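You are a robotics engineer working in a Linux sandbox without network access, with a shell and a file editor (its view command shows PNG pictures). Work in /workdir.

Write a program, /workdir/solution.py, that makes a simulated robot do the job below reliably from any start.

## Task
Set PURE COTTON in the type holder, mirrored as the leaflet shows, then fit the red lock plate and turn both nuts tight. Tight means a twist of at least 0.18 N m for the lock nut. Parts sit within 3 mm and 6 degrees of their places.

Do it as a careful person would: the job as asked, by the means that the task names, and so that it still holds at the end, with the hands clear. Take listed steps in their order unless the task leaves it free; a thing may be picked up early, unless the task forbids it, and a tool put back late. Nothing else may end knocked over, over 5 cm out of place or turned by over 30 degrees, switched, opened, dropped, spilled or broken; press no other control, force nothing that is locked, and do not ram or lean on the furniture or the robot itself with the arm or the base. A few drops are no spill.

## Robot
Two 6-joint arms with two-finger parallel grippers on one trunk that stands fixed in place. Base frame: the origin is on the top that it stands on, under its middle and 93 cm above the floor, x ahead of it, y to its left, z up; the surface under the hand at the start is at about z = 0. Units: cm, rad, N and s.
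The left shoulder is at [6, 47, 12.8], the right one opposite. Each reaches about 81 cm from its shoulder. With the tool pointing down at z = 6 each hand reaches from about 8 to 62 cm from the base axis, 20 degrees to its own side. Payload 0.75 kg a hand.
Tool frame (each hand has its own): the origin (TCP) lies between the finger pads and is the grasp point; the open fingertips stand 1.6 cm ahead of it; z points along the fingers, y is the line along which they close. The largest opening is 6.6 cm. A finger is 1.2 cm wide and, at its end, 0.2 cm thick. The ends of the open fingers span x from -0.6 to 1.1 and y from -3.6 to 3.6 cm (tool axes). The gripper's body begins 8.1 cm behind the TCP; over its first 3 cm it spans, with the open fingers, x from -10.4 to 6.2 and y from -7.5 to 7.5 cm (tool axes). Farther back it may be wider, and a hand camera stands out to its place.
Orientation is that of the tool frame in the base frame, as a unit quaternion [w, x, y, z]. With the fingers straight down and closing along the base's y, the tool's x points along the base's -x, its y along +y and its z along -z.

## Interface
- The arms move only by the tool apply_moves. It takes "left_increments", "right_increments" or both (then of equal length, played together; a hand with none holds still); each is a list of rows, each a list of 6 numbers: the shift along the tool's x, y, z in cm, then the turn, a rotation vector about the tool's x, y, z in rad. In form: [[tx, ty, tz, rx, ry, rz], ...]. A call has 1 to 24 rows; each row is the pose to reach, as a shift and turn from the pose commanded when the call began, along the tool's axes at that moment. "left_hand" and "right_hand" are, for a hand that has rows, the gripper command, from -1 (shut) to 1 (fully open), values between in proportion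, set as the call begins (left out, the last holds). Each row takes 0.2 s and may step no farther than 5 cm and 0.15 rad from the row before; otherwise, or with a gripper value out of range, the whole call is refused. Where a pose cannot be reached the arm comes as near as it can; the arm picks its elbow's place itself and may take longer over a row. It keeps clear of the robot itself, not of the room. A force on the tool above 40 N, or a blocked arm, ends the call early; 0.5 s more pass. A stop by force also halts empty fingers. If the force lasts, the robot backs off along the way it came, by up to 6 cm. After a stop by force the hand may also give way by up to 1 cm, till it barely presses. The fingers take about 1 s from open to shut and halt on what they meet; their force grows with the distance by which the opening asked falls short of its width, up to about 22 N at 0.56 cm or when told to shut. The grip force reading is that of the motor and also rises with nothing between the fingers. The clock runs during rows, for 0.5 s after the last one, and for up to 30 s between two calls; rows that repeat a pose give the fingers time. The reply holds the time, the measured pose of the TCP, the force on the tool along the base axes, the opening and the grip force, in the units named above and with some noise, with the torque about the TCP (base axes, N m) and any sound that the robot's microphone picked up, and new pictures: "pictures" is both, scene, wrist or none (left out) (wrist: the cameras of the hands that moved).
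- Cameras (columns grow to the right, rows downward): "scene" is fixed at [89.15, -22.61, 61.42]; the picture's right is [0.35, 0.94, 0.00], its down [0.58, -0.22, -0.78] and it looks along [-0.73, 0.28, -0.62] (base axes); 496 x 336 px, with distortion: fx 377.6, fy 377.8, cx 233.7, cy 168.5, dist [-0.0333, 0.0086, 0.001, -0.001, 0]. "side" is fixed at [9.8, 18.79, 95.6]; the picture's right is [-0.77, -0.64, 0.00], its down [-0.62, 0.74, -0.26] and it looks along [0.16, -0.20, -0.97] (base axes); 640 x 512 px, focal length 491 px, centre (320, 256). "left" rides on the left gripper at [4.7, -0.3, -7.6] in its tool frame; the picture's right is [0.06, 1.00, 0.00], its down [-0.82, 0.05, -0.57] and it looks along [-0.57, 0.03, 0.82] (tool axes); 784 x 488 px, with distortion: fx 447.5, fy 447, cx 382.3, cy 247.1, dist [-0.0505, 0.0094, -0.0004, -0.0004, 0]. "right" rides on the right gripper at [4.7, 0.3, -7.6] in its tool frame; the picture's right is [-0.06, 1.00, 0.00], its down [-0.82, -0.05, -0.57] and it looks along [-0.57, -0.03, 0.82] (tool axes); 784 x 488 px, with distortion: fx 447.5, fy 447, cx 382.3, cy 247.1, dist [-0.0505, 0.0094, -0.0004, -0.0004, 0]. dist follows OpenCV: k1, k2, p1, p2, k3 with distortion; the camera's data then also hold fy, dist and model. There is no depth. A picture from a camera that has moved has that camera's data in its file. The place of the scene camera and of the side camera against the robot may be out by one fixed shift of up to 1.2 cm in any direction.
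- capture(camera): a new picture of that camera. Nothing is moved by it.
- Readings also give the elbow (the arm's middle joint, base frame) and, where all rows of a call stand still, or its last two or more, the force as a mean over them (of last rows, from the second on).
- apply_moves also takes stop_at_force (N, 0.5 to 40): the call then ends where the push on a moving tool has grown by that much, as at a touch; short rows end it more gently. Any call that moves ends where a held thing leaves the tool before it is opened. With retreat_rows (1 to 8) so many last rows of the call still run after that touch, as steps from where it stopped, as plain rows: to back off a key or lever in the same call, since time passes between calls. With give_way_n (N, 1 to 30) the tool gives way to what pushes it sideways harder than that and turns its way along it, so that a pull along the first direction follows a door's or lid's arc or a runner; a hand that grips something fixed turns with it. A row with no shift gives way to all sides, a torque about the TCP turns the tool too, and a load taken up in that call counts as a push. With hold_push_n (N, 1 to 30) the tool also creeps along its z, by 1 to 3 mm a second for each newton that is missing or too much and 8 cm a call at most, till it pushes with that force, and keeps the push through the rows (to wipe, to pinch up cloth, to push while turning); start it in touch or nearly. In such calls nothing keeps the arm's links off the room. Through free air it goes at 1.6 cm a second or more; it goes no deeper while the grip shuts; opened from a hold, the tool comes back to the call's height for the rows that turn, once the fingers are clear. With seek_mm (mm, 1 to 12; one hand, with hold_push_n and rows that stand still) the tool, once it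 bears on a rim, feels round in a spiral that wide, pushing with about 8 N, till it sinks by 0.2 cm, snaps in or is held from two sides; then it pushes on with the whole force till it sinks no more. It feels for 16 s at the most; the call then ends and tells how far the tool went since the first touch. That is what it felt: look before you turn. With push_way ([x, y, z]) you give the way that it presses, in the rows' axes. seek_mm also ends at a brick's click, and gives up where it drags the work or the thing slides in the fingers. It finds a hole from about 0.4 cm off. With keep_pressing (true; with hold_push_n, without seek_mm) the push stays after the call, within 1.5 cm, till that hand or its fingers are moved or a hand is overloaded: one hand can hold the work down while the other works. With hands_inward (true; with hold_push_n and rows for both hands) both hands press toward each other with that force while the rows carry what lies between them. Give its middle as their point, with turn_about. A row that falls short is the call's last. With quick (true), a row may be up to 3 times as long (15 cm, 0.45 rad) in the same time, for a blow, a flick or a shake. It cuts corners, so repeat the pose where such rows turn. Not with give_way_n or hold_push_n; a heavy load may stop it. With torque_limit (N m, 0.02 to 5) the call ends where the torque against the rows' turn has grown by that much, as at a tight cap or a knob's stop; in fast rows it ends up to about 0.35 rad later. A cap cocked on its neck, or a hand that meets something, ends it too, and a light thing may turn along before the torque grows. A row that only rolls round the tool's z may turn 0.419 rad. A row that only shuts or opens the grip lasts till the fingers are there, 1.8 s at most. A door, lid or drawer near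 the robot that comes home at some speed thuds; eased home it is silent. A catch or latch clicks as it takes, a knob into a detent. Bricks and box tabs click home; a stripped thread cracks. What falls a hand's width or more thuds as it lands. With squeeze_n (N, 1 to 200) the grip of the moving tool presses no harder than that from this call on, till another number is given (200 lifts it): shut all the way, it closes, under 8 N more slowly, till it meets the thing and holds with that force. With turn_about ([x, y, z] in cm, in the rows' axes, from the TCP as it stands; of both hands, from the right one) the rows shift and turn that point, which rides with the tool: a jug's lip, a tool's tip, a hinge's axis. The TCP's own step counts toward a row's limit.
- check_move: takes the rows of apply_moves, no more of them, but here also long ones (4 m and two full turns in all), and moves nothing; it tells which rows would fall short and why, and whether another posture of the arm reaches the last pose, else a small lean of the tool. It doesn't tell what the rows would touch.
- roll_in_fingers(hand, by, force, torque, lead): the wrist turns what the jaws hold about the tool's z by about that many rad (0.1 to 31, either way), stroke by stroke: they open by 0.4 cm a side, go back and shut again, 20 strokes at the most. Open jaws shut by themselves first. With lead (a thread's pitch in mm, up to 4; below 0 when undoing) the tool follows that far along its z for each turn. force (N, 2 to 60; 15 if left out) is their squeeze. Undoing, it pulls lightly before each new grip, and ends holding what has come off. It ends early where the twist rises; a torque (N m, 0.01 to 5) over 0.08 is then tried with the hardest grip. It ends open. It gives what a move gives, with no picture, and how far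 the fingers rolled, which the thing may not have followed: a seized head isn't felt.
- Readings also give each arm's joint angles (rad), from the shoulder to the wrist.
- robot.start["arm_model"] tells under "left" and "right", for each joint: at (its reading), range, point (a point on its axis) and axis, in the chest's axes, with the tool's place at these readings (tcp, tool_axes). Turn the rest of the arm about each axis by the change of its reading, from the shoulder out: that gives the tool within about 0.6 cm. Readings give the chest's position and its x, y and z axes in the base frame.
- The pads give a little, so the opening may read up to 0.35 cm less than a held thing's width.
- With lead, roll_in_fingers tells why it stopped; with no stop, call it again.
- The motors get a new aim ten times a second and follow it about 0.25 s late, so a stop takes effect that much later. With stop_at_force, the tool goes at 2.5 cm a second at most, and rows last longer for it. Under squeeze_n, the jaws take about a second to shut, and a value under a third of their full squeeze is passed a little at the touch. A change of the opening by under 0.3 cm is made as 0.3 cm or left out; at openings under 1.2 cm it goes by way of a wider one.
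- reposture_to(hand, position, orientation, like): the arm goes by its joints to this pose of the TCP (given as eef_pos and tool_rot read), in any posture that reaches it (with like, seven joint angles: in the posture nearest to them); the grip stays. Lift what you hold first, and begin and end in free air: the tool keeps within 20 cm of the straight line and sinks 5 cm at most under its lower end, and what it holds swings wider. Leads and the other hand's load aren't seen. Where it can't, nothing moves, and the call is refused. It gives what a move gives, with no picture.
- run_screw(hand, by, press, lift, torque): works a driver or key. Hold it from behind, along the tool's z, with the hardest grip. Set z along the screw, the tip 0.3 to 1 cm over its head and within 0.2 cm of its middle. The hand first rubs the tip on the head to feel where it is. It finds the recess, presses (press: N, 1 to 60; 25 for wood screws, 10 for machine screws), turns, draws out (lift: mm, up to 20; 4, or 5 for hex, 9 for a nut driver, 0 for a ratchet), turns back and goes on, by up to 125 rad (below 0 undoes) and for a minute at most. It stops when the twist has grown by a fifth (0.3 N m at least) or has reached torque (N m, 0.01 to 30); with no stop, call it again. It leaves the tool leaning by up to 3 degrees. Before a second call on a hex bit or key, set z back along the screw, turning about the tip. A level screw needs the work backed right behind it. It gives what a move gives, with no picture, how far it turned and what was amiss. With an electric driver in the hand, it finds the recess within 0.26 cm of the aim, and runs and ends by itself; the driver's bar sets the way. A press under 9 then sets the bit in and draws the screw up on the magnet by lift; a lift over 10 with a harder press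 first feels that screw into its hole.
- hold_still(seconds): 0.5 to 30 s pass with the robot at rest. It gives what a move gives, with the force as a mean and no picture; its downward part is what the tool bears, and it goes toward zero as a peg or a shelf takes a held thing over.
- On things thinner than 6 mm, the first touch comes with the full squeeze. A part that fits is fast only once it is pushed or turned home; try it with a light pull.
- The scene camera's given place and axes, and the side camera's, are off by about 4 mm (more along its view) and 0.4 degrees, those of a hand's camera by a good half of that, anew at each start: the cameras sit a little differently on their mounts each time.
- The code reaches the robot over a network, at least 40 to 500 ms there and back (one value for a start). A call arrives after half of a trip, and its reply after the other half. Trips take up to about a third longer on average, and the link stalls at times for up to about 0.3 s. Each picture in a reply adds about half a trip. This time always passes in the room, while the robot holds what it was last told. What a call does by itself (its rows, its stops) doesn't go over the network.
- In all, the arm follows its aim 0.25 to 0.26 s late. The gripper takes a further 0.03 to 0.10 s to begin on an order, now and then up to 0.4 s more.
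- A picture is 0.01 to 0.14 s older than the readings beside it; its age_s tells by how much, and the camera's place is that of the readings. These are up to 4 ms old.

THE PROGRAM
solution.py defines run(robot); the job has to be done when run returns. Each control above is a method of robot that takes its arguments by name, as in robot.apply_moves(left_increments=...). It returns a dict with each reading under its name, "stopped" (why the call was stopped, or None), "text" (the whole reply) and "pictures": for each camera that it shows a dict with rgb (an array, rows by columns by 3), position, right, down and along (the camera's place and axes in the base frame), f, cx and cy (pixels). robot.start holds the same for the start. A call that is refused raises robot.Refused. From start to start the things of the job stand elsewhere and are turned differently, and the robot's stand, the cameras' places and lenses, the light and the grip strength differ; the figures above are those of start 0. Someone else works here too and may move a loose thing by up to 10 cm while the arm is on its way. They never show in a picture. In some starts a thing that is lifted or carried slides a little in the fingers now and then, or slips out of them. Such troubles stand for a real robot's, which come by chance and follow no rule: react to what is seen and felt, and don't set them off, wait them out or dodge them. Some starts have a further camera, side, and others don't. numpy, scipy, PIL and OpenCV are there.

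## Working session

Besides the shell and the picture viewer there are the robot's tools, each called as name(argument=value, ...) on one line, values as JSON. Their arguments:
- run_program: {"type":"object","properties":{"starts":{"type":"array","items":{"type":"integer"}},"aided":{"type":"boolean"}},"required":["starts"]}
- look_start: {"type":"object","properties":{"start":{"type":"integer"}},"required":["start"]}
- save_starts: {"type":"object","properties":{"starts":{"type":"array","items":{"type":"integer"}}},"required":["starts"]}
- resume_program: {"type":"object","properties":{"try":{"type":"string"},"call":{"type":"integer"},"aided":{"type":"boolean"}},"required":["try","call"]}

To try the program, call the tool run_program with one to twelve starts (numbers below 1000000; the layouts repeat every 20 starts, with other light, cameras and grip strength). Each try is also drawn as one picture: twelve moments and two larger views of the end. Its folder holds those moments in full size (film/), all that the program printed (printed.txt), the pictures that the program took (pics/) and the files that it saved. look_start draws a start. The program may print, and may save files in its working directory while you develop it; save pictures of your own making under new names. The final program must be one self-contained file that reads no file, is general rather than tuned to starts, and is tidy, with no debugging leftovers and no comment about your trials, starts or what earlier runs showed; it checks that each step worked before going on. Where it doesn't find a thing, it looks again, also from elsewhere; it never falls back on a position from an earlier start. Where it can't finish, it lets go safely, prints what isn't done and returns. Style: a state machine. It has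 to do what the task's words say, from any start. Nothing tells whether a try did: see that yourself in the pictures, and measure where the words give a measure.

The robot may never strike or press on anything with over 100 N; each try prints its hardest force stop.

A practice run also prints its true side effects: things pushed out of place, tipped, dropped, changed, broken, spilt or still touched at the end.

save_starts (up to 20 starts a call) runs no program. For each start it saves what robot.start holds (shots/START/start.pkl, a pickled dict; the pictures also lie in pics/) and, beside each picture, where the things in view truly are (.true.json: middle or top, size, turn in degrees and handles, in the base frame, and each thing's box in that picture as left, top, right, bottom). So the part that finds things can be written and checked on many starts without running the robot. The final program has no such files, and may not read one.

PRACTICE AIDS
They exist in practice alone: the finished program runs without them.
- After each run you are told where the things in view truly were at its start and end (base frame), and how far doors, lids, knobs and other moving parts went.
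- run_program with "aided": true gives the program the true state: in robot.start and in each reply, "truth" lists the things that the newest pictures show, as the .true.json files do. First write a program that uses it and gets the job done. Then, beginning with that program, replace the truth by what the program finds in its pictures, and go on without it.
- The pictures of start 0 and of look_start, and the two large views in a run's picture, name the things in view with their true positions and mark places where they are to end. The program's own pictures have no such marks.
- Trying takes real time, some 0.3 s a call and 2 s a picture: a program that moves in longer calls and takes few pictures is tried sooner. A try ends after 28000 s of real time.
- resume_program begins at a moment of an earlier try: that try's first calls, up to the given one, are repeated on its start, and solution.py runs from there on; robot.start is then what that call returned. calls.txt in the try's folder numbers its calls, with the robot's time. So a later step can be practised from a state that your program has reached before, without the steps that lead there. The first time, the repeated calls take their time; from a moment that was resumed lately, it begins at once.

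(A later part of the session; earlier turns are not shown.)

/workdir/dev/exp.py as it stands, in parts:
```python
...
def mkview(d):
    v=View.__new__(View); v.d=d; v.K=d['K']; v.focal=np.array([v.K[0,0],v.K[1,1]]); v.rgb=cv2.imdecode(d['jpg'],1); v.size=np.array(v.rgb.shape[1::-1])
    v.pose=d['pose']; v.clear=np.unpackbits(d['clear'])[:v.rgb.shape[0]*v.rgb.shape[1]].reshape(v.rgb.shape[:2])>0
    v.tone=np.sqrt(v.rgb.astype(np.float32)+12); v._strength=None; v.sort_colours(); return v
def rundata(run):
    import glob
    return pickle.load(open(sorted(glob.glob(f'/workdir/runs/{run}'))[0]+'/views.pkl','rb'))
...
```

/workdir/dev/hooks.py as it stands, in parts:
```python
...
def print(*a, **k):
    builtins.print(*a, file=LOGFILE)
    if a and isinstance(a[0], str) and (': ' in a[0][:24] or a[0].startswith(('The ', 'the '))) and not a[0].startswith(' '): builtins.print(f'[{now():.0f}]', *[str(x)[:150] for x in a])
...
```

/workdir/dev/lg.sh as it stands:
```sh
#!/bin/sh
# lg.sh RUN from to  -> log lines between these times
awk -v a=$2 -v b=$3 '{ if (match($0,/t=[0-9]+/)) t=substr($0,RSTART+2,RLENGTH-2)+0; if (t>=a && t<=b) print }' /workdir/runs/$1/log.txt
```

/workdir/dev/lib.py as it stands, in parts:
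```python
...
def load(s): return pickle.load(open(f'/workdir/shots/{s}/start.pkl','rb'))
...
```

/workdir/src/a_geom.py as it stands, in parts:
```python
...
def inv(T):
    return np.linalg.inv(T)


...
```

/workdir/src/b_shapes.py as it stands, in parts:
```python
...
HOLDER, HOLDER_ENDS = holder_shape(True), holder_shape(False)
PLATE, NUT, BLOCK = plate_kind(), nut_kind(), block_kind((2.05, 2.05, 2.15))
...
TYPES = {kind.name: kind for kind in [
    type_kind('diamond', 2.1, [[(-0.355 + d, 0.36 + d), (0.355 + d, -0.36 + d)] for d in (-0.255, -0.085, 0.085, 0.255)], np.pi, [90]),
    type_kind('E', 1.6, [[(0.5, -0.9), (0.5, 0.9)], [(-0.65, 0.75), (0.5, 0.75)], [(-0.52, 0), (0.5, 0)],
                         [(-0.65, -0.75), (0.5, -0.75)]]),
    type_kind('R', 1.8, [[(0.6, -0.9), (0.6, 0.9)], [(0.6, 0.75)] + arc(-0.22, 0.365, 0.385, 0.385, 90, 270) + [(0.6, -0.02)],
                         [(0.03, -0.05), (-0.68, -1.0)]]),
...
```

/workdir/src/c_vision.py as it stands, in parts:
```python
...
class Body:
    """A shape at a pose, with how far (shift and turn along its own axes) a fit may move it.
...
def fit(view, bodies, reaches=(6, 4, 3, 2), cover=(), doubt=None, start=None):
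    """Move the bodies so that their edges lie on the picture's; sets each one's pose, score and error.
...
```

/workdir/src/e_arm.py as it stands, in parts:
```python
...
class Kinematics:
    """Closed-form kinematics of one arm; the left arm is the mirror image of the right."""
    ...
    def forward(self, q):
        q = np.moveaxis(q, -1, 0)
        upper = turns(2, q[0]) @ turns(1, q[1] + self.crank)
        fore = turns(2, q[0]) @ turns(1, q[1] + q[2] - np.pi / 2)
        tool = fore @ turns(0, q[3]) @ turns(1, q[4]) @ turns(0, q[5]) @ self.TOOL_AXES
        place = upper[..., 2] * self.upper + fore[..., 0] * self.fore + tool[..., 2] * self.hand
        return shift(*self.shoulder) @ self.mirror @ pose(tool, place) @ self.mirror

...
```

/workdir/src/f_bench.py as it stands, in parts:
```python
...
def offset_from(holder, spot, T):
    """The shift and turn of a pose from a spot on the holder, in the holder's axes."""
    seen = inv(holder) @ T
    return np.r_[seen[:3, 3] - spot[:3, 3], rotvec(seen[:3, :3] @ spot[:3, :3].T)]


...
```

run_program(starts=[140,130], aided=true)

```text
start 140: the program ran to its end; ended at 281 s after 123 calls; force stops 0; side effects: type lock is still touched; picture: runs/029_start140/film.png
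truly, at the start (base frame, cm): type holder middle [26.1, -6.6, 2.7], turned 83.0 degrees; diamond type middle [20.3, 20.9, 1.1], turned 166.0 degrees; letter e type middle [36.6, -12.0, 2.3], turned -56.0 degrees; letter r type middle [51.8, 9.3, 1.1], turned 84.0 degrees; letter u type middle [35.3, -7.8, 2.3], turned 149.0 degrees; letter p type middle [43.5, 14.7, 2.3], turned -13.0 degrees; diamond type middle [34.8, 2.5, 2.3], turned 118.0 degrees; letter n type middle [34.4, 7.8, 2.3], turned -156.0 degrees; letter o type middle [21.1, 13.5, 2.3], turned 174.0 degrees; letter t type middle [46.6, -23.5, 2.3], turned 113.0 degrees; letter t type middle [27.5, 14.6, 2.3], turned 131.0 degrees; letter o type middle [38.7, -25.2, 2.3], turned 28.0 degrees; letter c type middle [17.5, -0.8, 2.3], turned 150.0 degrees; lock plate middle [46.0, 1.1, 1.6], turned 17.0 degrees; lock nut middle [45.2, -8.9, 1.8], turned -105.0 degrees; lock nut middle [32.2, -23.1, 1.8], turned 40.0 degrees
truly, at the end (base frame, cm): type holder middle [25.6, -5.3, 2.7], turned 84.0 degrees; diamond type middle [20.3, 20.9, 1.1], turned 166.0 degrees; letter e type middle [36.6, -12.0, 2.3], turned -56.0 degrees; letter r type middle [51.8, 9.3, 1.1], turned 84.0 degrees; letter u type middle [35.3, -7.8, 2.3], turned 149.0 degrees; letter p type middle [43.5, 14.7, 2.3], turned -13.0 degrees; diamond type middle [34.8, 2.5, 2.3], turned 118.0 degrees; letter n type middle [34.4, 7.8, 2.3], turned -156.0 degrees; letter o type middle [21.1, 13.5, 2.3], turned 174.0 degrees; letter t type middle [46.6, -23.5, 2.3], turned 113.0 degrees; letter t type middle [27.5, 14.6, 2.3], turned 131.0 degrees; letter o type middle [38.7, -25.2, 2.3], turned 28.0 degrees; letter c type middle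 [17.5, -0.8, 2.3], turned 150.0 degrees; lock plate middle [27.0, 40.5, 20.9], turned 69.0 degrees; lock nut middle [45.2, -8.9, 1.8], turned -105.0 degrees; lock nut middle [32.2, -23.1, 1.8], turned 40.0 degrees
[280] Not done: the lock plate is not in its place; the lock nut is not in its place; the lock nut is not in its place.

start 130: the program ran to its end; ended at 270 s after 137 calls; force stops 0; side effects: type lock is still touched; picture: runs/029_start130/film.png
truly, at the start (base frame, cm): type holder middle [29.0, -4.4, 2.7], turned -90.0 degrees; diamond type middle [17.1, 7.4, 2.3], turned -93.0 degrees; letter e type middle [28.8, -17.6, 2.3], turned 25.0 degrees; letter r type middle [41.5, 9.6, 2.3], turned 143.0 degrees; letter u type middle [39.5, -19.7, 2.3], turned -151.0 degrees; letter p type middle [28.1, 12.8, 2.3], turned -45.0 degrees; diamond type middle [21.5, -2.8, 2.3], turned -68.0 degrees; letter n type middle [45.5, -24.5, 2.3], turned 121.0 degrees; letter o type middle [46.8, 11.2, 2.3], turned -179.0 degrees; letter t type middle [44.6, -9.6, 2.3], turned 114.0 degrees; letter t type middle [18.5, 14.2, 2.3], turned -102.0 degrees; letter o type middle [38.1, -5.4, 2.3], turned 2.0 degrees; letter c type middle [33.5, 12.0, 2.3], turned 122.0 degrees; lock plate middle [45.7, -1.8, 1.6], turned 18.0 degrees; lock nut middle [21.5, -25.7, 1.8], turned 33.0 degrees; lock nut middle [47.5, -13.9, 1.8], turned -153.0 degrees
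truly, at the end (base frame, cm): type holder middle [28.8, -4.1, 2.7], turned -91.0 degrees; diamond type middle [17.1, 7.4, 2.3], turned -93.0 degrees; letter e type middle [28.8, -17.6, 2.3], turned 25.0 degrees; letter r type middle [41.5, 9.6, 2.3], turned 143.0 degrees; letter u type middle [39.5, -19.7, 2.3], turned -151.0 degrees; letter p type middle [28.1, 12.8, 2.3], turned -45.0 degrees; diamond type middle [21.5, -2.8, 2.3], turned -68.0 degrees; letter n type middle [45.5, -24.5, 2.3], turned 121.0 degrees; letter o type middle [46.8, 11.2, 2.3], turned -179.0 degrees; letter t type middle [44.6, -9.6, 2.3], turned 114.0 degrees; letter t type middle [18.5, 14.2, 2.3], turned -102.0 degrees; letter o type middle [38.1, -5.4, 2.3], turned 2.0 degrees; letter c type middle [33.5, 12.0, 2.3], turned 122.0 degrees; lock plate middle [26.0, -41.6, 20.5], turned -70.0 degrees; lock nut middle [21.5, -25.7, 1.8], turned 33.0 degrees; lock nut middle [47.5, -13.9, 1.8], turned -153.0 degrees
[270] Not done: the lock plate is not in its place; the lock nut is not in its place; the lock nut is not in its place.
```

```bash
cd /workdir/runs; for d in 029*; do echo $d; grep -E "TEST|reply|load 0|ERROR" $d/log.txt | cut -c1-420; done
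```

```text
029_start130
TEST 0 0.22 2 4
      load 0.86 n116 vs plan [-0.01 -0.03 -0.24 -0.05  0.14 -0.08] gap 4.83
TEST touch [ 0.02  0.08 -0.46] [-0.6, -2.8, -1.1] 138.3
      load 0.90 n117 vs plan [-0.   -0.08 -0.2  -0.08 -0.4  -0.17] gap 4.83
TEST end [ 0.05 -0.05 -0.41] [([29.0, -4.4, 2.7], -90.0, 0), ([29.0, -10.6, 4.2], -90.0, 1)]
TEST 0.22 0 2 4
      load 0.89 n117 vs plan [-0.   -0.08 -0.2  -0.07 -0.5  -0.18] gap 4.83
TEST touch [0.26 0.12 0.04] [-0.4, 1.3, 6.2] 157.2
      reply: ['the right tool went since the first touch: [0.01, 0.38, -1.19]', 'stopped in row 3 (right hand): it sank and bears again, or is held from two sides; the commanded pose is now the measured one']
TEST seek stopped in row 3 (right hand): it sank and bears again, or is held from two sides; the commanded pose is now the measured one [-0.18  0.16 -1.17] [-1.1, -1.7, -0.9] 168.5
      load 0.85 n116 vs plan [-0.   -0.12 -0.13 -0.92 -0.5  -0.07] gap 4.83
TEST end [-0.06  0.1  -1.13] [([29.1, -4.3, 2.7], -90.0, 0), ([29.1, -10.4, 3.5], -90.0, 1)]
TEST 0 -0.22 2 4
      load 0.89 n116 vs plan [-0.   -0.11 -0.14 -0.95 -0.55 -0.09] gap 4.83
TEST touch [ 0.01 -0.01 -0.26] [3.0, 2.6, -1.8] 183.3
      load 0.90 n117 vs plan [-0.   -0.11 -0.13 -1.34 -0.72 -0.08] gap 4.83
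TEST end [ 0.03  0.01 -0.38] [([29.0, -4.3, 2.7], -90.0, 0), ([29.0, -10.5, 4.3], -90.0, 0)]
TEST -0.22 0 2 4
      load 0.88 n117 vs plan [-0.   -0.11 -0.13 -1.29 -0.81 -0.09] gap 4.83
TEST touch [-0.41  0.24  0.  ] [2.5, 7.7, 7.4] 199.6
      reply: ['the right tool went since the first touch: [-0.28, -0.28, -1.02]', 'stopped in row 3 (right hand): it sank and bears again, or is held from two sides; the commanded pose is now the measured one']
TEST seek stopped in row 3 (right hand): it sank and bears again, or is held from two sides; the commanded pose is now the measured one [-0.13  0.01 -0.99] [0.6, -0.9, -1.3] 209.1
      load 0.91 n117 vs plan [ 0.   -0.13 -0.05 -1.58 -0.98 -0.08] gap 4.83
TEST end [-0.05  0.07 -0.93] [([28.9, -4.2, 2.7], -90.0, 0), ([29.0, -10.3, 3.7], -90.0, 1)]
TEST 0.2 0.2 4 5
      load 0.88 n117 vs plan [ 0.   -0.12 -0.06 -1.57 -1.16 -0.12] gap 4.83
TEST touch [0.09 0.36 0.12] [-0.9, -4.1, 1.9] 228.0
      reply: ['the right tool went since the first touch: [-0.39, 0.16, -2.17]', 'stopped in row 3 (right hand): it sank and bears again, or is held from two sides; the commanded pose is now the measured one']
TEST seek stopped in row 3 (right hand): it sank and bears again, or is held from two sides; the commanded pose is now the measured one [-0.11 -0.04 -2.02] [1.2, 1.1, -0.5] 238.1
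      load 0.80 n117 vs plan [-0.   -0.12  0.07 -0.55 -0.63 -0.1 ] gap 4.83
TEST end [-0.06  0.03 -2.04] [([28.9, -4.2, 2.7], -91.0, 0), ([28.9, -10.3, 2.6], -91.0, 1)]
TEST -0.2 -0.2 4 5
      load 0.88 n118 vs plan [-0.   -0.11  0.07 -0.57 -0.6  -0.09] gap 4.83
TEST touch [-0.45  0.1   0.06] [0.8, -2.3, 2.4] 251.4
      reply: ['the right tool went since the first touch: [-0.2, -0.31, -2.09]', 'stopped in row 3 (right hand): it sank and bears again, or is held from two sides; the commanded pose is now the measured one']
TEST seek stopped in row 3 (right hand): it sank and bears again, or is held from two sides; the commanded pose is now the measured one [-0.18 -0.03 -2.07] [0.1, -2.1, -0.8] 261.4
      load 0.84 n116 vs plan [ 0.   -0.12  0.14 -1.16 -0.94 -0.12] gap 4.83
TEST end [-0.06  0.08 -2.1 ] [([28.8, -4.1, 2.7], -91.0, 0), ([28.7, -10.2, 2.6], -91.0, 0)]
029_start140
TEST 0 0.22 2 4
      load 0.92 n117 vs plan [-0.   -0.04  0.13 -0.18 -0.1   0.15] gap 4.82
TEST touch [-0.09  0.15  0.16] [-3.8, 9.8, -2.4] 123.6
      reply: ['the left tool went since the first touch: [0.07, 0.17, -2.13]', 'stopped in row 3 (left hand): it sank and bears again, or is held from two sides; the commanded pose is now the measured one']
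TEST seek stopped in row 3 (left hand): it sank and bears again, or is held from two sides; the commanded pose is now the measured one [-0.03  0.12 -1.98] [3.2, -11.7, 6.6] 133.6
      load 0.80 n116 vs plan [ 0.   -0.11  0.14 -0.25 -0.34  0.18] gap 4.82
TEST end [ 0.04 -0.02 -2.08] [([26.1, -6.6, 2.7], 83.0, 0), ([26.8, -0.4, 2.6], 83.0, 0)]
TEST 0.22 0 2 4
      load 0.92 n117 vs plan [-0.   -0.05  0.15 -0.54 -0.11  0.07] gap 4.82
TEST touch [ 0.02  0.06 -0.37] [-3.4, 7.4, -2.8] 147.9
      load 0.87 n117 vs plan [-0.   -0.04  0.16 -0.42 -0.33  0.15] gap 4.82
TEST end [ 0.38  0.1  -0.26] [([26.1, -6.6, 2.7], 83.0, 0), ([26.8, -0.4, 4.3], 83.0, 1)]
TEST 0 -0.22 2 4
      load 0.91 n117 vs plan [-0.   -0.05  0.16 -0.35 -0.2   0.11] gap 4.82
TEST touch [-0.04 -0.35  0.09] [0.8, -0.3, 1.3] 165.1
      reply: ['the left tool went since the first touch: [-0.43, 0.09, -2.12]', 'stopped in row 3 (left hand): it sank and bears again, or is held from two sides; the commanded pose is now the measured one']
TEST seek stopped in row 3 (left hand): it sank and bears again, or is held from two sides; the commanded pose is now the measured one [-0.11  0.12 -2.04] [3.0, -7.6, 2.2] 179.7
      load 0.81 n117 vs plan [ 0.01 -0.1   0.23  1.39 -1.02 -0.04] gap 4.82
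TEST end [-0.01 -0.01 -2.02] [([26.0, -6.6, 2.7], 83.0, 0), ([26.7, -0.5, 2.6], 83.0, 1)]
TEST -0.22 0 2 4
      load 0.91 n116 vs plan [ 0.01 -0.04  0.23  1.18 -0.82 -0.09] gap 4.82
TEST touch [-0.13 -0.03  0.02] [-0.3, -1.0, 3.0] 194.1
      reply: ['the left tool went since the first touch: [-0.27, 0.43, -1.73]', 'stopped in row 3 (left hand): it sank and bears again, or is held from two sides; the commanded pose is now the measured one']
TEST seek stopped in row 3 (left hand): it sank and bears again, or is held from two sides; the commanded pose is now the measured one [ 0.21  0.26 -1.7 ] [2.5, -8.1, 1.5] 202.3
      load 0.82 n117 vs plan [ 0.01 -0.05  0.28  2.44 -1.33  0.02] gap 4.82
TEST end [-0.02 -0.02 -1.67] [([25.9, -6.3, 2.7], 84.0, 0), ([26.5, -0.2, 3.0], 84.0, 1)]
TEST 0.2 0.2 4 5
      load 0.91 n117 vs plan [ 0.01 -0.03  0.28  2.4  -1.22 -0.12] gap 4.82
TEST touch [0.12 0.08 0.03] [1.9, -5.4, 3.0] 216.4
      reply: ['the left tool went since the first touch: [0.29, 0.61, 0.01]']
TEST seek None [ 0.58 -0.27 -1.85] [6.3, -12.5, 8.8] 235.3
      load 0.83 n117 vs plan [ 0.01 -0.06  0.28  3.42 -1.46 -0.1 ] gap 4.82
TEST end [ 0.14 -0.01 -1.85] [([26.1, -5.7, 2.7], 83.0, 0), ([26.8, 0.4, 2.8], 82.0, 2)]
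TEST -0.2 -0.2 4 5
      load 0.92 n117 vs plan [ 0.01 -0.03  0.28  2.65 -1.08  0.08] gap 4.82
TEST touch [-0.22 -0.24 -0.01] [0.2, -2.9, 3.4] 253.5
      reply: ['the left tool went since the first touch: [0.94, 0.74, -0.34]']
TEST seek None [ 0.37 -1.25 -0.29] [-3.4, 7.3, 10.2] 271.1
      load 0.88 n117 vs plan [ 0.02 -0.07  0.62  3.85 -2.   -0.06] gap 4.82
TEST end [ 0.24 -1.33 -0.02] [([25.6, -5.3, 2.7], 84.0, 0), ([27.5, 1.0, 4.7], 81.0, 0)]
```

```bash
cd /workdir; dev/lg.sh 025_start130 586 640 | cut -c1-120; echo; dev/lg.sh 025_start132 600 645 | cut -c1-120; echo; dev/lg.sh 029_start130 186 200 | cut -c1-120;  dev/lg.sh 029_start130 212 228 | cut -c1-120
```

```text
         nudge miss [ 0.06 -0.1  -0.2 ]  F [  9. -10.  -5.] t=586
set_part t=586 cpu=36 right
   look #86 right t=590
      load 0.87 n118 vs plan [-0.02  0.01  0.02  0.05  0.5  -0.08] gap 4.83
      holder 0.80 off [ 0.03  0.19  0.13 -0.09  0.24  0.14] at [29.6  -3.53] -90.1 true [28.9, -4.0] -91.0
         nudge miss [ 0.17 -0.06 -0.33]  F [-3.  2.  0.] t=593
        steer [ 0.17 -0.06 -0.33]
   look #87 right t=593
      load 0.88 n118 vs plan [-0.02  0.02  0.02 -0.03  0.59 -0.14] gap 4.83
      holder 0.83 off [-0.   -0.07  0.14 -0.09  0.49  0.41] at [29.54 -3.53] -89.7 true [28.9, -4.0] -91.0
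         nudge miss [ 0.11 -0.2  -0.24]  F [ 4. -1. -4.] t=595
         nudge miss [-0.1   0.08  0.08] trim F [ 0. -1. -1.] t=597
         nudge miss [0.01 0.01 0.  ] trim F [ 1. -1. -1.] t=598
         nudge miss [-0.01  0.07  0.06] trim F [-3.  1.  0.] t=600
         nudge miss [-0.01 -0.04 -0.05] trim F [ 4. -2. -2.] t=601
        steer [-0.01 -0.03 -0.13]
         nudge miss [-0.06  0.32  0.4 ]  F [1. 1. 7.] t=603
         nudge miss [-0.07  0.21  0.11] trim F [-4.  2.  3.] t=604
         nudge miss [-0.04  0.12  0.1 ] trim F [0. 2. 4.] t=606
        steer [-0.04  0.15  0.03]
         nudge miss [-0.06  0.15  0.43]  F [-5.  5.  9.] t=607
         nudge miss [0.04 0.18 0.04] trim F [-2.  4.  6.] t=608
         nudge miss [0.03 0.08 0.03] trim F [-3.  4.  8.] t=610
        steer [-0.    0.11 -0.04]
         nudge miss [0.   0.11 0.39]  F [-1.  3. 11.] t=611
         nudge miss [-0.06  0.08  0.11] trim F [-6.  6. 11.] t=613
         nudge miss [0.   0.08 0.03] trim F [-5.  6.  8.] t=614
        steer [-0.06  0.09  0.08]
         nudge miss [-0.06  0.09  0.47]  F [ 0.  3. 13.] t=616
         nudge miss [ 0.02 -0.18 -0.37] trim F [-2.  3.  5.] t=617
         nudge miss [-0.03 -0.27 -0.34]  F [4. 1. 0.] t=619
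        steer [-0.03 -0.27 -0.34]
set_part: the lock plate does not go in
recover t=619 cpu=37 right
         nudge miss [ 0.27 -0.58 -1.3 ]  F [-3.  2. -2.] t=622
choose_for_load t=622 cpu=38 right
set_part t=622 cpu=38 right
   look #88 right t=624
      load 0.87 n118 vs plan [ 0.01  0.    0.07  0.23 -0.77  0.11] gap 4.83
      holder 0.81 off [ 0.12 -0.13  0.04 -0.23  0.01 -0.99] at [29.4  -3.65] -90.7 true [28.8, -4.0] -91.0
         nudge miss [-0.09 -0.14 -0.  ]  F [-1.  0. -2.] t=626
        steer [-0.09 -0.14 -0.  ]
   look #89 right t=626
      load 0.88 n118 vs plan [ 0.01  0.01  0.07  0.2  -1.01  0.06] gap 4.83
      holder 0.82 off [-0.07 -0.01  0.07 -0.06  0.49  0.33] at [29.39 -3.58] -90.4 true [28.8, -4.0] -91.0
         nudge miss [-0.11  0.06  0.19]  F [-4.  2. -1.] t=629
         nudge miss [-0.02 -0.02 -0.01] trim F [ 2. -1. -2.] t=630
        steer [-0.02  0.04  0.18]
         nudge miss [-0.03  0.1   0.17]  F [-3.  1. -3.] t=632
         nudge miss [0.02 0.12 0.11]  F [-2.  1. -0.] t=634
        steer [0.02 0.12 0.11]
   look #90 right t=634
      load 0.86 n118 vs plan [ 0.01 -0.01  0.08 -0.65 -1.07  0.07] gap 4.83
      holder 0.80 off [ 0.13  0.07  0.1   0.02  0.02 -0.06] at [29.46 -3.71] -90.4 true [28.8, -4.0] -91.0
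release t=634 cpu=39 right
         nudge miss [ 0.13 -0.14 -0.36]  F [-6.  2.  1.] t=637
   look #91 right t=639
      holder 0.84 off [-0.14 -0.05  0.1  -0.25  0.5  -0.22] at [29.41 -3.56] -90.7 true [28.8, -4.0] -91.0
      place lock plate 0.88 n91 off [-0.02 -0.03 -0.01 -0.03 -0.01  0.05]
approach t=639 cpu=40 right
   right lock nut@[ 22.15 -25.59   1.72]y-0t0 -> place tooltilt 0 open 4.5 cost 0.7

         nudge miss [-0.14  0.01 -0.39]  F [ 3.  4. -2.] t=601
set_part t=601 cpu=45 left
   look #95 left t=604
      load 0.91 n120 vs plan [ 0.    0.02 -0.01 -0.15  0.04 -0.08] gap 4.83
      holder 0.88 off [-0.01 -0.06 -0.   -0.03  0.22  0.32] at [33.49  1.25] -89.8 true [34.1, 1.0] -90.0
         nudge miss [ 0.11 -0.01  0.3 ]  F [-7. -2. -4.] t=607
        steer [ 0.11 -0.01  0.3 ]
   look #96 left t=607
      load 0.90 n120 vs plan [ 0.    0.02 -0.01 -0.16  0.07 -0.08] gap 4.83
      holder 0.89 off [0.08 0.02 0.07 0.01 0.18 0.22] at [33.51  1.17] -89.6 true [34.1, 1.0] -90.0
         nudge miss [-0.02  0.03  0.38]  F [-15.  -5.  -4.] t=609
         nudge miss [-0.05 -0.   -0.04]  F [-10.  -4.  -4.] t=610
        steer [-0.05 -0.   -0.04]
         nudge miss [-0.01 -0.    0.47]  F [1. 0. 3.] t=612
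        steer [-0.01 -0.   -0.  ]
         nudge miss [-0.02  0.01  0.42]  F [-0.  0.  5.] t=613
        steer [-0.02  0.01 -0.  ]
         nudge miss [0.02 0.08 0.52]  F [ 5.  2. 12.] t=615
         nudge miss [ 0.02  0.08 -0.  ] trim F [10.  3. 11.] t=616
         nudge miss [ 0.    0.01 -0.03] trim F [-19.  -7.   2.] t=618
        steer [ 0.05  0.02 -0.09]
         nudge miss [0.03 0.13 0.42]  F [-3. -2.  8.] t=619
         nudge miss [0.01 0.1  0.03] trim F [4. 2. 8.] t=620
         nudge miss [-0.02  0.09  0.08] trim F [-9. -3.  5.] t=622
        steer [0.02 0.1  0.04]
set_part: the lock plate does not go in
recover t=622 cpu=46 left
         nudge miss [ 0.18 -0.18 -0.54]  F [-2. -1.  0.] t=625
choose_for_load t=625 cpu=46 left
set_part t=625 cpu=46 left
   look #97 left t=627
      load 0.93 n120 vs plan [ 0.01 -0.01  0.04  0.17 -0.51 -0.15] gap 4.83
      holder 0.88 off [-0.   -0.02  0.07 -0.02  0.23 -0.08] at [33.49  1.18] -89.6 true [34.1, 1.0] -90.0
         nudge miss [ 0.09 -0.16 -0.05]  F [-7. -3. -4.] t=629
        steer [ 0.09 -0.16 -0.05]
   look #98 left t=629
      load 0.92 n120 vs plan [ 0.01 -0.01  0.04  0.18 -0.6  -0.16] gap 4.83
      holder 0.88 off [-0.    0.04  0.06 -0.06  0.34  0.09] at [33.53  1.18] -89.5 true [34.1, 1.0] -90.0
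         nudge miss [-0.01 -0.17 -0.22]  F [-10.  -4.  -4.] t=631
         nudge miss [0.12 0.11 0.18] trim F [13.  4.  0.] t=633
         nudge miss [-0.06 -0.13 -0.08] trim F [-11.  -5.  -5.] t=634
         nudge miss [ 0.03 -0.05  0.04] trim F [-8. -4. -5.] t=636
         nudge miss [-0.   -0.06 -0.02] trim F [-11.  -5.  -5.] t=637
        steer [-0.03 -0.06 -0.01]
         nudge miss [-0.05  0.11  0.22]  F [-15.  -6.  -4.] t=639
         nudge miss [-0.08  0.08  0.01]  F [-14.  -4.  -4.] t=640
        steer [-0.08  0.08  0.01]
   look #99 left t=640
      load 0.93 n121 vs plan [ 0.01 -0.04  0.05 -1.68 -0.69 -0.24] gap 4.83
      holder 0.83 off [ 0.02 -0.03  0.05  0.01  0.24  0.32] at [33.5   1.16] -89.2 true [34.1, 1.0] -90.0
release t=640 cpu=48 left
         nudge miss [0.12 0.05 0.01]  F [-12.  -4.  -5.] t=644
   look #100 left t=645
      holder 0.88 off [-0.02  0.04  0.03 -0.15  0.46 -0.42] at [33.54  1.18] -89.6 true [34.1, 1.0] -90.0
      place lock plate 0.85 n89 off [-0.04 -0.04 -0.   -0.02 -0.01  0.06]
approach t=645 cpu=49 left
   left lock nut@[21.88  2.17  1.82]y-0t0 -> place tooltilt 10 open 4.5 cost 1.6

         nudge miss [-0.05 -0.02 -0.11]  F [-3.  1. -2.] t=186
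         nudge miss [ 0.02 -0.07 -0.01]  F [ 9. -3. -5.] t=188
TEST -0.22 0 2 4
   look #31 right t=190
      load 0.88 n117 vs plan [-0.   -0.11 -0.13 -1.29 -0.81 -0.09] gap 4.83
      holder 0.73 off [ 0.02  0.01 -0.01 -0.01 -0.1   0.26] at [29.58 -3.83] -89.8 true [28.9, -4.3] -90.0
         nudge miss [-0.12 -0.14  0.24]  F [ 0. -0. -4.] t=193
        steer [-0.12 -0.14  0.24]
         nudge miss [-0.05  0.08  0.18]  F [-3.  2.  0.] t=195
         nudge miss [-0.04 -0.02  0.04] trim F [ 3. -1. -3.] t=196
         nudge miss [ 0.05 -0.03 -0.01] trim F [ 5. -3. -5.] t=198
        steer [ 0.05 -0.03  0.18]
         nudge miss [-0.19  0.23  0.5 ]  F [-8.  3.  7.] t=200
TEST touch [-0.41  0.24  0.  ] [2.5, 7.7, 7.4] 199.6
      reply: ['the right tool went since the first touch: [-0.28, -0.28, -1.02]', 'stopped in row 3 (right hand): it san
TEST seek stopped in row 3 (right hand): it sank and bears again, or is held from two sides; the commanded pose is now t
         nudge miss [ 0.13 -0.07 -0.09]  F [ 0.  0. -2.] t=212
         nudge miss [-0.09 -0.12  0.  ]  F [ 6. -2. -5.] t=214
TEST 0.2 0.2 4 5
   look #33 right t=216
      load 0.88 n117 vs plan [ 0.   -0.12 -0.06 -1.57 -1.16 -0.12] gap 4.83
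      holder 0.72 off [ 0.02 -0.06 -0.07  0.01  0.04  0.32] at [29.49 -3.76] -89.8 true [28.9, -4.2] -90.0
         nudge miss [-0.17 -0.01  0.47]  F [-2.  2. -1.] t=219
         nudge miss [ 0.05  0.   -0.06]  F [-2.  1. -2.] t=220
        steer [ 0.05  0.   -0.06]
         nudge miss [-0.06  0.06  0.17]  F [-2.  0. -2.] t=222
         nudge miss [0.   0.06 0.02] trim F [ 3. -1. -2.] t=223
         nudge miss [0.   0.06 0.02] trim F [-7.  3. -1.] t=225
         nudge miss [ 0.02 -0.12 -0.08] trim F [-4.  1. -0.] t=226
        steer [-0.05 -0.11  0.07]
         nudge miss [-0.1   0.15  0.62]  F [ 4. -1.  2.] t=228
TEST touch [0.09 0.36 0.12] [-0.9, -4.1, 1.9] 228.0
      reply: ['the right tool went since the first touch: [-0.39, 0.16, -2.17]', 'stopped in row 3 (right hand): it sank
TEST seek stopped in row 3 (right hand): it sank and bears again, or is held from two sides; the commanded pose is now t
```

```bash
cd /workdir/dev; cat > t71.py <<'E'
from exp import *
import glob
KINDS={**TYPES,'lock plate':PLATE,'lock nut':NUT}
out=[]
for run in sorted(glob.glob('/workdir/runs/02[3-5]*')):
    run=run.split('/')[-1]; D=rundata(run); rows=[]
    for i,d in enumerate(D):
        if 'seen_holder' not in d or not d['places'][12][2]: continue
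        if d['state'] not in ('release','set_part','check_holder','reach_nut'): continue
        v=mkview(d); H=d['seen_holder']
        cover=[Body(KINDS[n].shape,H@T) for n,T,f in d['places'][12:] if f]
        if 'seen_load' in d: cover.append(Body(NUT.shape,inv(d['mount'])@d['seen_load'],held=True))
        B=[Body(HOLDER,H)]+[Body(KINDS[n].shape,H@T,(0.06, 0.04, 0.02, 0.003, 0.003, 0.025)) for n,T,f in d['places'][:12] if f]
        cam,_=fit(v,B,(3,2,2),cover,np.diag([.3]*3+[.03]*3)**2)
        if sum(b.count for b in B)<150: continue
        v.pose=cam
        b=Body(PLATE.shape,H@d['places'][12][1],(.3,.3,.3,.003,.003,.02)); fit(v,[b],(5,3,2,2),cover[1:]+B)
        if b.score<.7 or b.error[2]>.08: continue
        o=offset_from(H,d['places'][12][1],b.pose); c=(inv(H)@cam)[:3,3]
        rows.append(np.r_[o[:3],c])
    rows=np.array(rows)
    if len(rows): print(run,len(rows),rows.mean(0),rows[:,:3].std(0)); out.append(rows)
A=np.vstack([r-np.r_[r[:,:2].mean(0),0,r[:,3:5].mean(0),0] for r in out])
print('y slope',np.polyfit(A[:,4]/A[:,5],A[:,1],1),'x slope',np.polyfit(A[:,3]/A[:,5],A[:,0],1),'z',A[:,2].mean(), np.polyfit(A[:,5],A[:,2],1))
E
python3 t71.py
```

```text
023_start120 13 [-0.06 -0.06  0.05  6.27 -2.4  16.43] [0.03 0.04 0.04]
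023_start124 10 [-0.02  0.02  0.    7.38  1.06 16.46] [0.01 0.03 0.03]
024_start126 13 [-0.01 -0.03  0.    7.5   3.   15.93] [0.03 0.02 0.03]
024_start127 13 [-0.   -0.01 -0.01  6.27  4.85 15.98] [0.02 0.04 0.06]
024_start128 10 [-0.    0.04 -0.01  4.05  0.62 18.53] [0.03 0.01 0.06]
024_start129 21 [-0.01 -0.01  0.06  6.11  0.14 16.95] [0.02 0.02 0.05]
024_start131 6 [-0.06  0.03 -0.01  4.66  0.45 15.92] [0.02 0.01 0.02]
024_start134 4 [ 0.01 -0.05  0.01  7.55  2.69 18.28] [0.01 0.03 0.08]
025_start122 6 [ 0.01  0.05  0.    8.57 -3.96 16.33] [0.01 0.02 0.04]
025_start125 8 [-0.01 -0.04  0.01  4.11  0.02 17.82] [0.03 0.02 0.06]
025_start130 11 [-0.   -0.06 -0.03  5.27 -1.1  16.07] [0.03 0.02 0.05]
025_start132 8 [-0.08 -0.06  0.01  4.46 -4.36 15.71] [0.02 0.03 0.04]
025_start133 10 [-0.02 -0.03  0.04  7.29 -4.67 16.89] [0.03 0.03 0.08]
025_start135 15 [-0.04  0.03 -0.01  4.68 -0.01 16.8 ] [0.03 0.02 0.05]
025_start136 10 [-0.03 -0.03  0.06  5.03  2.24 17.82] [0.03 0.02 0.07]
025_start137 11 [-0.01  0.03 -0.    6.64 -0.87 14.77] [0.01 0.01 0.02]
025_start138 7 [-0.01  0.03 -0.03  6.51  1.27 17.48] [0.02 0.02 0.03]
025_start141 12 [-0.02 -0.05  0.03  8.03 -0.63 15.76] [0.02 0.04 0.06]
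025_start143 8 [-0.05  0.01  0.06  3.91 -1.46 17.49] [0.01 0.03 0.04]
y slope [-0.01 -0.  ] x slope [ 0.02 -0.  ] z 0.014597217320426788 [ 0. -0.]
```

```bash
cd /workdir; dev/lg.sh 029_start140 214 290 | cut -c1-140; cd dev; python3 - <<'E'
from exp import *
M=pickle.load(open('/workdir/runs/029_start140/moves.pkl','rb'))
K=Kinematics('left',load(0))
for m in M:
    if m['t']>195 or 100<m['t']<150: print(round(m['t']),m['state'],(K.forward(m['q'])-K.forward(m['cmd']))[:3,3],(m['q']-m['cmd'])*1000)
E
tail -12 /workdir/runs/029_start140/calls.txt | cut -c1-200
```

```text
         nudge miss [ 0.07 -0.01  0.24]  F [ 7.  2. -3.] t=214
        steer [ 0.07 -0.01  0.24]
         nudge miss [-0.08 -0.12  0.53]  F [-5. -2.  3.] t=216
TEST touch [0.12 0.08 0.03] [1.9, -5.4, 3.0] 216.4
      reply: ['the left tool went since the first touch: [0.29, 0.61, 0.01]']
TEST seek None [ 0.58 -0.27 -1.85] [6.3, -12.5, 8.8] 235.3
   look #33 left t=235
      load 0.83 n117 vs plan [ 0.01 -0.06  0.28  3.42 -1.46 -0.1 ] gap 4.82
      holder 0.52 off [ 0.46 -0.3  -0.05 -0.04 -0.4  -0.04] at [26.6  -5.69] 85.0 true [26.1, -5.7] 83.0
TEST end [ 0.14 -0.01 -1.85] [([26.1, -5.7, 2.7], 83.0, 0), ([26.8, 0.4, 2.8], 82.0, 2)]
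         nudge miss [ 0.24  0.39 -1.15]  F [-2. -2. -3.] t=237
         nudge miss [ 0.08  0.1  -0.75]  F [-15.  -8.   1.] t=239
         nudge miss [-0.05  0.42 -0.01]  F [-2. -2. -2.] t=240
TEST -0.2 -0.2 4 5
   look #34 left t=242
      load 0.92 n117 vs plan [ 0.01 -0.03  0.28  2.65 -1.08  0.08] gap 4.82
      holder 0.68 off [ 0.46  0.57  0.    0.32 -0.37 -0.01] at [26.08 -5.18] 85.0 true [25.6, -5.3] 84.0
         nudge miss [-0.06  0.1  -0.33]  F [-10.  -4.  -2.] t=246
        steer [-0.06  0.1  -0.33]
         nudge miss [-0.04  0.1  -0.  ]  F [-1. -0. -2.] t=247
         nudge miss [-0.04  0.01  0.05] trim F [ 3.  1. -4.] t=249
         nudge miss [-0.08 -0.    0.05] trim F [-3. -0. -2.] t=250
         nudge miss [-0.08  0.    0.  ] trim F [-0.  0. -5.] t=252
        steer [-0.08  0.02  0.12]
         nudge miss [-0.02 -0.04  0.49]  F [-3. -0.  3.] t=254
TEST touch [-0.22 -0.24 -0.01] [0.2, -2.9, 3.4] 253.5
      reply: ['the left tool went since the first touch: [0.94, 0.74, -0.34]']
TEST seek None [ 0.37 -1.25 -0.29] [-3.4, 7.3, 10.2] 271.1
   look #35 left t=271
      load 0.88 n117 vs plan [ 0.02 -0.07  0.62  3.85 -2.   -0.06] gap 4.82
      holder 0.65 off [ 0.13  0.02  0.11 -0.42  0.04 -0.01] at [26.06 -5.05] 85.0 true [25.6, -5.3] 84.0
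TEST end [ 0.24 -1.33 -0.02] [([25.6, -5.3, 2.7], 84.0, 0), ([27.5, 1.0, 4.7], 81.0, 0)]
         nudge miss [-0.05 -0.07 -0.62]  F [10.  4. -4.] t=273
         nudge miss [-0.06 -0.02 -0.55]  F [-4. -0. -0.] t=274
         nudge miss [ 0.05  0.06 -0.6 ]  F [-3.  0. -4.] t=276
finish t=276 cpu=11 left
Not done: the lock plate is not in its place; the lock nut is not in its place; the lock nut is not in its place.
102 go_down [ 0.04 -0.03 -0.89] [  0.63  28.05 -25.83  -2.8   15.45   1.26]
104 go_down [ 0.11  0.11 -0.77] [ -1.93  24.48 -23.27  -2.19  16.61  -1.64]
105 go_down [ 0.03 -0.04 -0.84] [  1.04  26.25 -24.05  -3.22  13.66   0.21]
108 go_down [ 0.15  0.1  -0.54] [ -0.66  24.47 -31.13  -7.35  21.82   2.79]
109 go_down [ 0.09  0.12 -0.8 ] [ -1.44  23.23 -20.09  -3.41  13.02  -0.18]
111 pick [ 0.09  0.12 -0.8 ] [ -1.44  23.23 -20.09  -3.41  13.02  -0.18]
113 pick [ 0.2   0.06 -0.91] [ -1.1   29.88 -28.95  -6.28  14.49  -3.12]
116 pick [-0.    0.05  0.15] [  3.66  -3.23   2.37 -11.1    1.28   2.86]
120 pick [ 0.03  0.11 -0.99] [ 1.59 21.88 -4.17 -7.75  5.58  3.25]
122 pick [ 0.06  0.15 -0.82] [ 1.44 16.56 -0.44 -9.78  2.71  1.42]
124 pick [ 0.09  0.08 -0.19] [ 1.2   4.8  -1.23 -9.57  2.98 -1.13]
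134 pick [0. 0. 0.] [ 0. -0.  0.  0.  0.  0.]
136 pick [ 0.01  0.14 -0.61] [-0.71  7.09  8.59 -1.67 -8.8   1.14]
137 pick [-0.06  0.13 -0.76] [ -0.11   9.07  10.06   0.02 -10.15  -0.9 ]
139 pick [-0.03  0.2  -0.68] [-0.11  5.73 13.25 -2.61 -8.8  -0.61]
141 pick [0.06 0.24 0.32] [ -1.35 -21.58  29.21  -3.27 -19.35   2.95]
144 pick [ 0.01  0.21 -0.59] [-1.49  4.26 12.57 -1.03 -8.98  3.57]
146 pick [ 0.02  0.2  -0.35] [-0.56 -0.54 13.26 -4.02 -9.57  3.02]
148 pick [-0.07  0.05 -0.29] [ -0.28  -1.81  13.25   2.48 -15.4   -0.45]
150 pick [-0.06  0.25 -0.9 ] [ -0.41   6.86  18.82  -1.26 -15.77   0.87]
202 pick [0. 0. 0.] [ 0. -0.  0.  0.  0.  0.]
204 pick [-0.04  0.06 -0.71] [-0.98 10.87  5.31  2.84 -8.84 -1.94]
206 pick [ 0.03  0.02 -0.61] [-0.98 12.67 -1.2   0.39 -2.07 -2.07]
207 pick [-0.11  0.13 -0.73] [ 1.02 11.42  4.71  0.16 -0.87  0.27]
209 pick [-0.16  0.02  0.61] [  2.65 -14.98   6.95   0.1   -1.66   2.66]
213 pick [-0.16  0.04 -0.62] [ 2.38  9.67  4.16  0.53 -3.96 -2.39]
214 pick [-0.11  0.12 -0.31] [ 1.48  3.36  4.35 -0.23  0.52 -0.22]
216 pick [-0.02  0.03  0.15] [ 1.1  -2.92  0.04 -2.51  3.02  2.68]
235 pick [ 0.31  0.45 -1.73] [ -6.9   -3.92  73.04 -19.51 -94.98 -23.32]
237 pick [-0.39  0.32 -1.17] [ 1.25 13.63 14.84 10.86 -8.    8.1 ]
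239 pick [-0.39  0.29 -1.59] [ 2.25 23.43 12.54  8.48 -8.13 10.9 ]
240 pick [-0.76  0.2  -1.38] [ 7.95 18.43 12.49 14.6  -0.77  0.94]
242 pick [-0.66  0.3  -0.4 ] [ 6.31 -9.32 27.4  10.25 -6.22  3.01]
246 pick [-0.82  0.31 -1.61] [10.5  19.26 19.22  7.56 -2.59  6.24]
247 pick [-0.89  0.32 -1.51] [10.5  15.97 21.04 11.07 -3.89  2.95]
249 pick [-0.87  0.29 -1.46] [10.11 16.24 18.65 12.13 -2.02 -0.28]
250 pick [-0.87  0.23 -1.42] [10.11 15.24 19.25 12.92 -5.67  0.41]
252 pick [-0.88  0.18 -1.44] [10.11 15.54 19.25 13.94 -8.22  0.02]
254 pick [-0.85  0.2  -0.93] [11.37  9.21 13.38  9.73  2.77  2.47]
271 pick [ 0.17  0.74 -1.22] [-15.63 -20.79  78.38  10.73 -83.23 -70.53]
273 pick [-0.15  0.1  -1.41] [ 2.   27.98 -0.73  0.42  0.94  6.  ]
274 pick [-0.14  0.03 -1.77] [ 2.   37.02 -3.81  1.29  0.52  4.79]
276 pick [-0.18  0.04 -2.2 ] [ 2.   43.22 -0.09  2.63 -1.77  6.81]
280 finish [-0.12 -0.28 -0.17] [18.47 -3.25  8.33 -5.34 -7.73 20.46]
112 245.7 s apply_moves
113 247.2 s apply_moves
114 248.7 s apply_moves
115 250.2 s apply_moves
116 251.7 s apply_moves
117 253.5 s apply_moves
118 271.1 s apply_moves
119 271.2 s capture
120 272.9 s apply_moves
121 274.4 s apply_moves
122 276.1 s apply_moves
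123 280.4 s apply_moves
```

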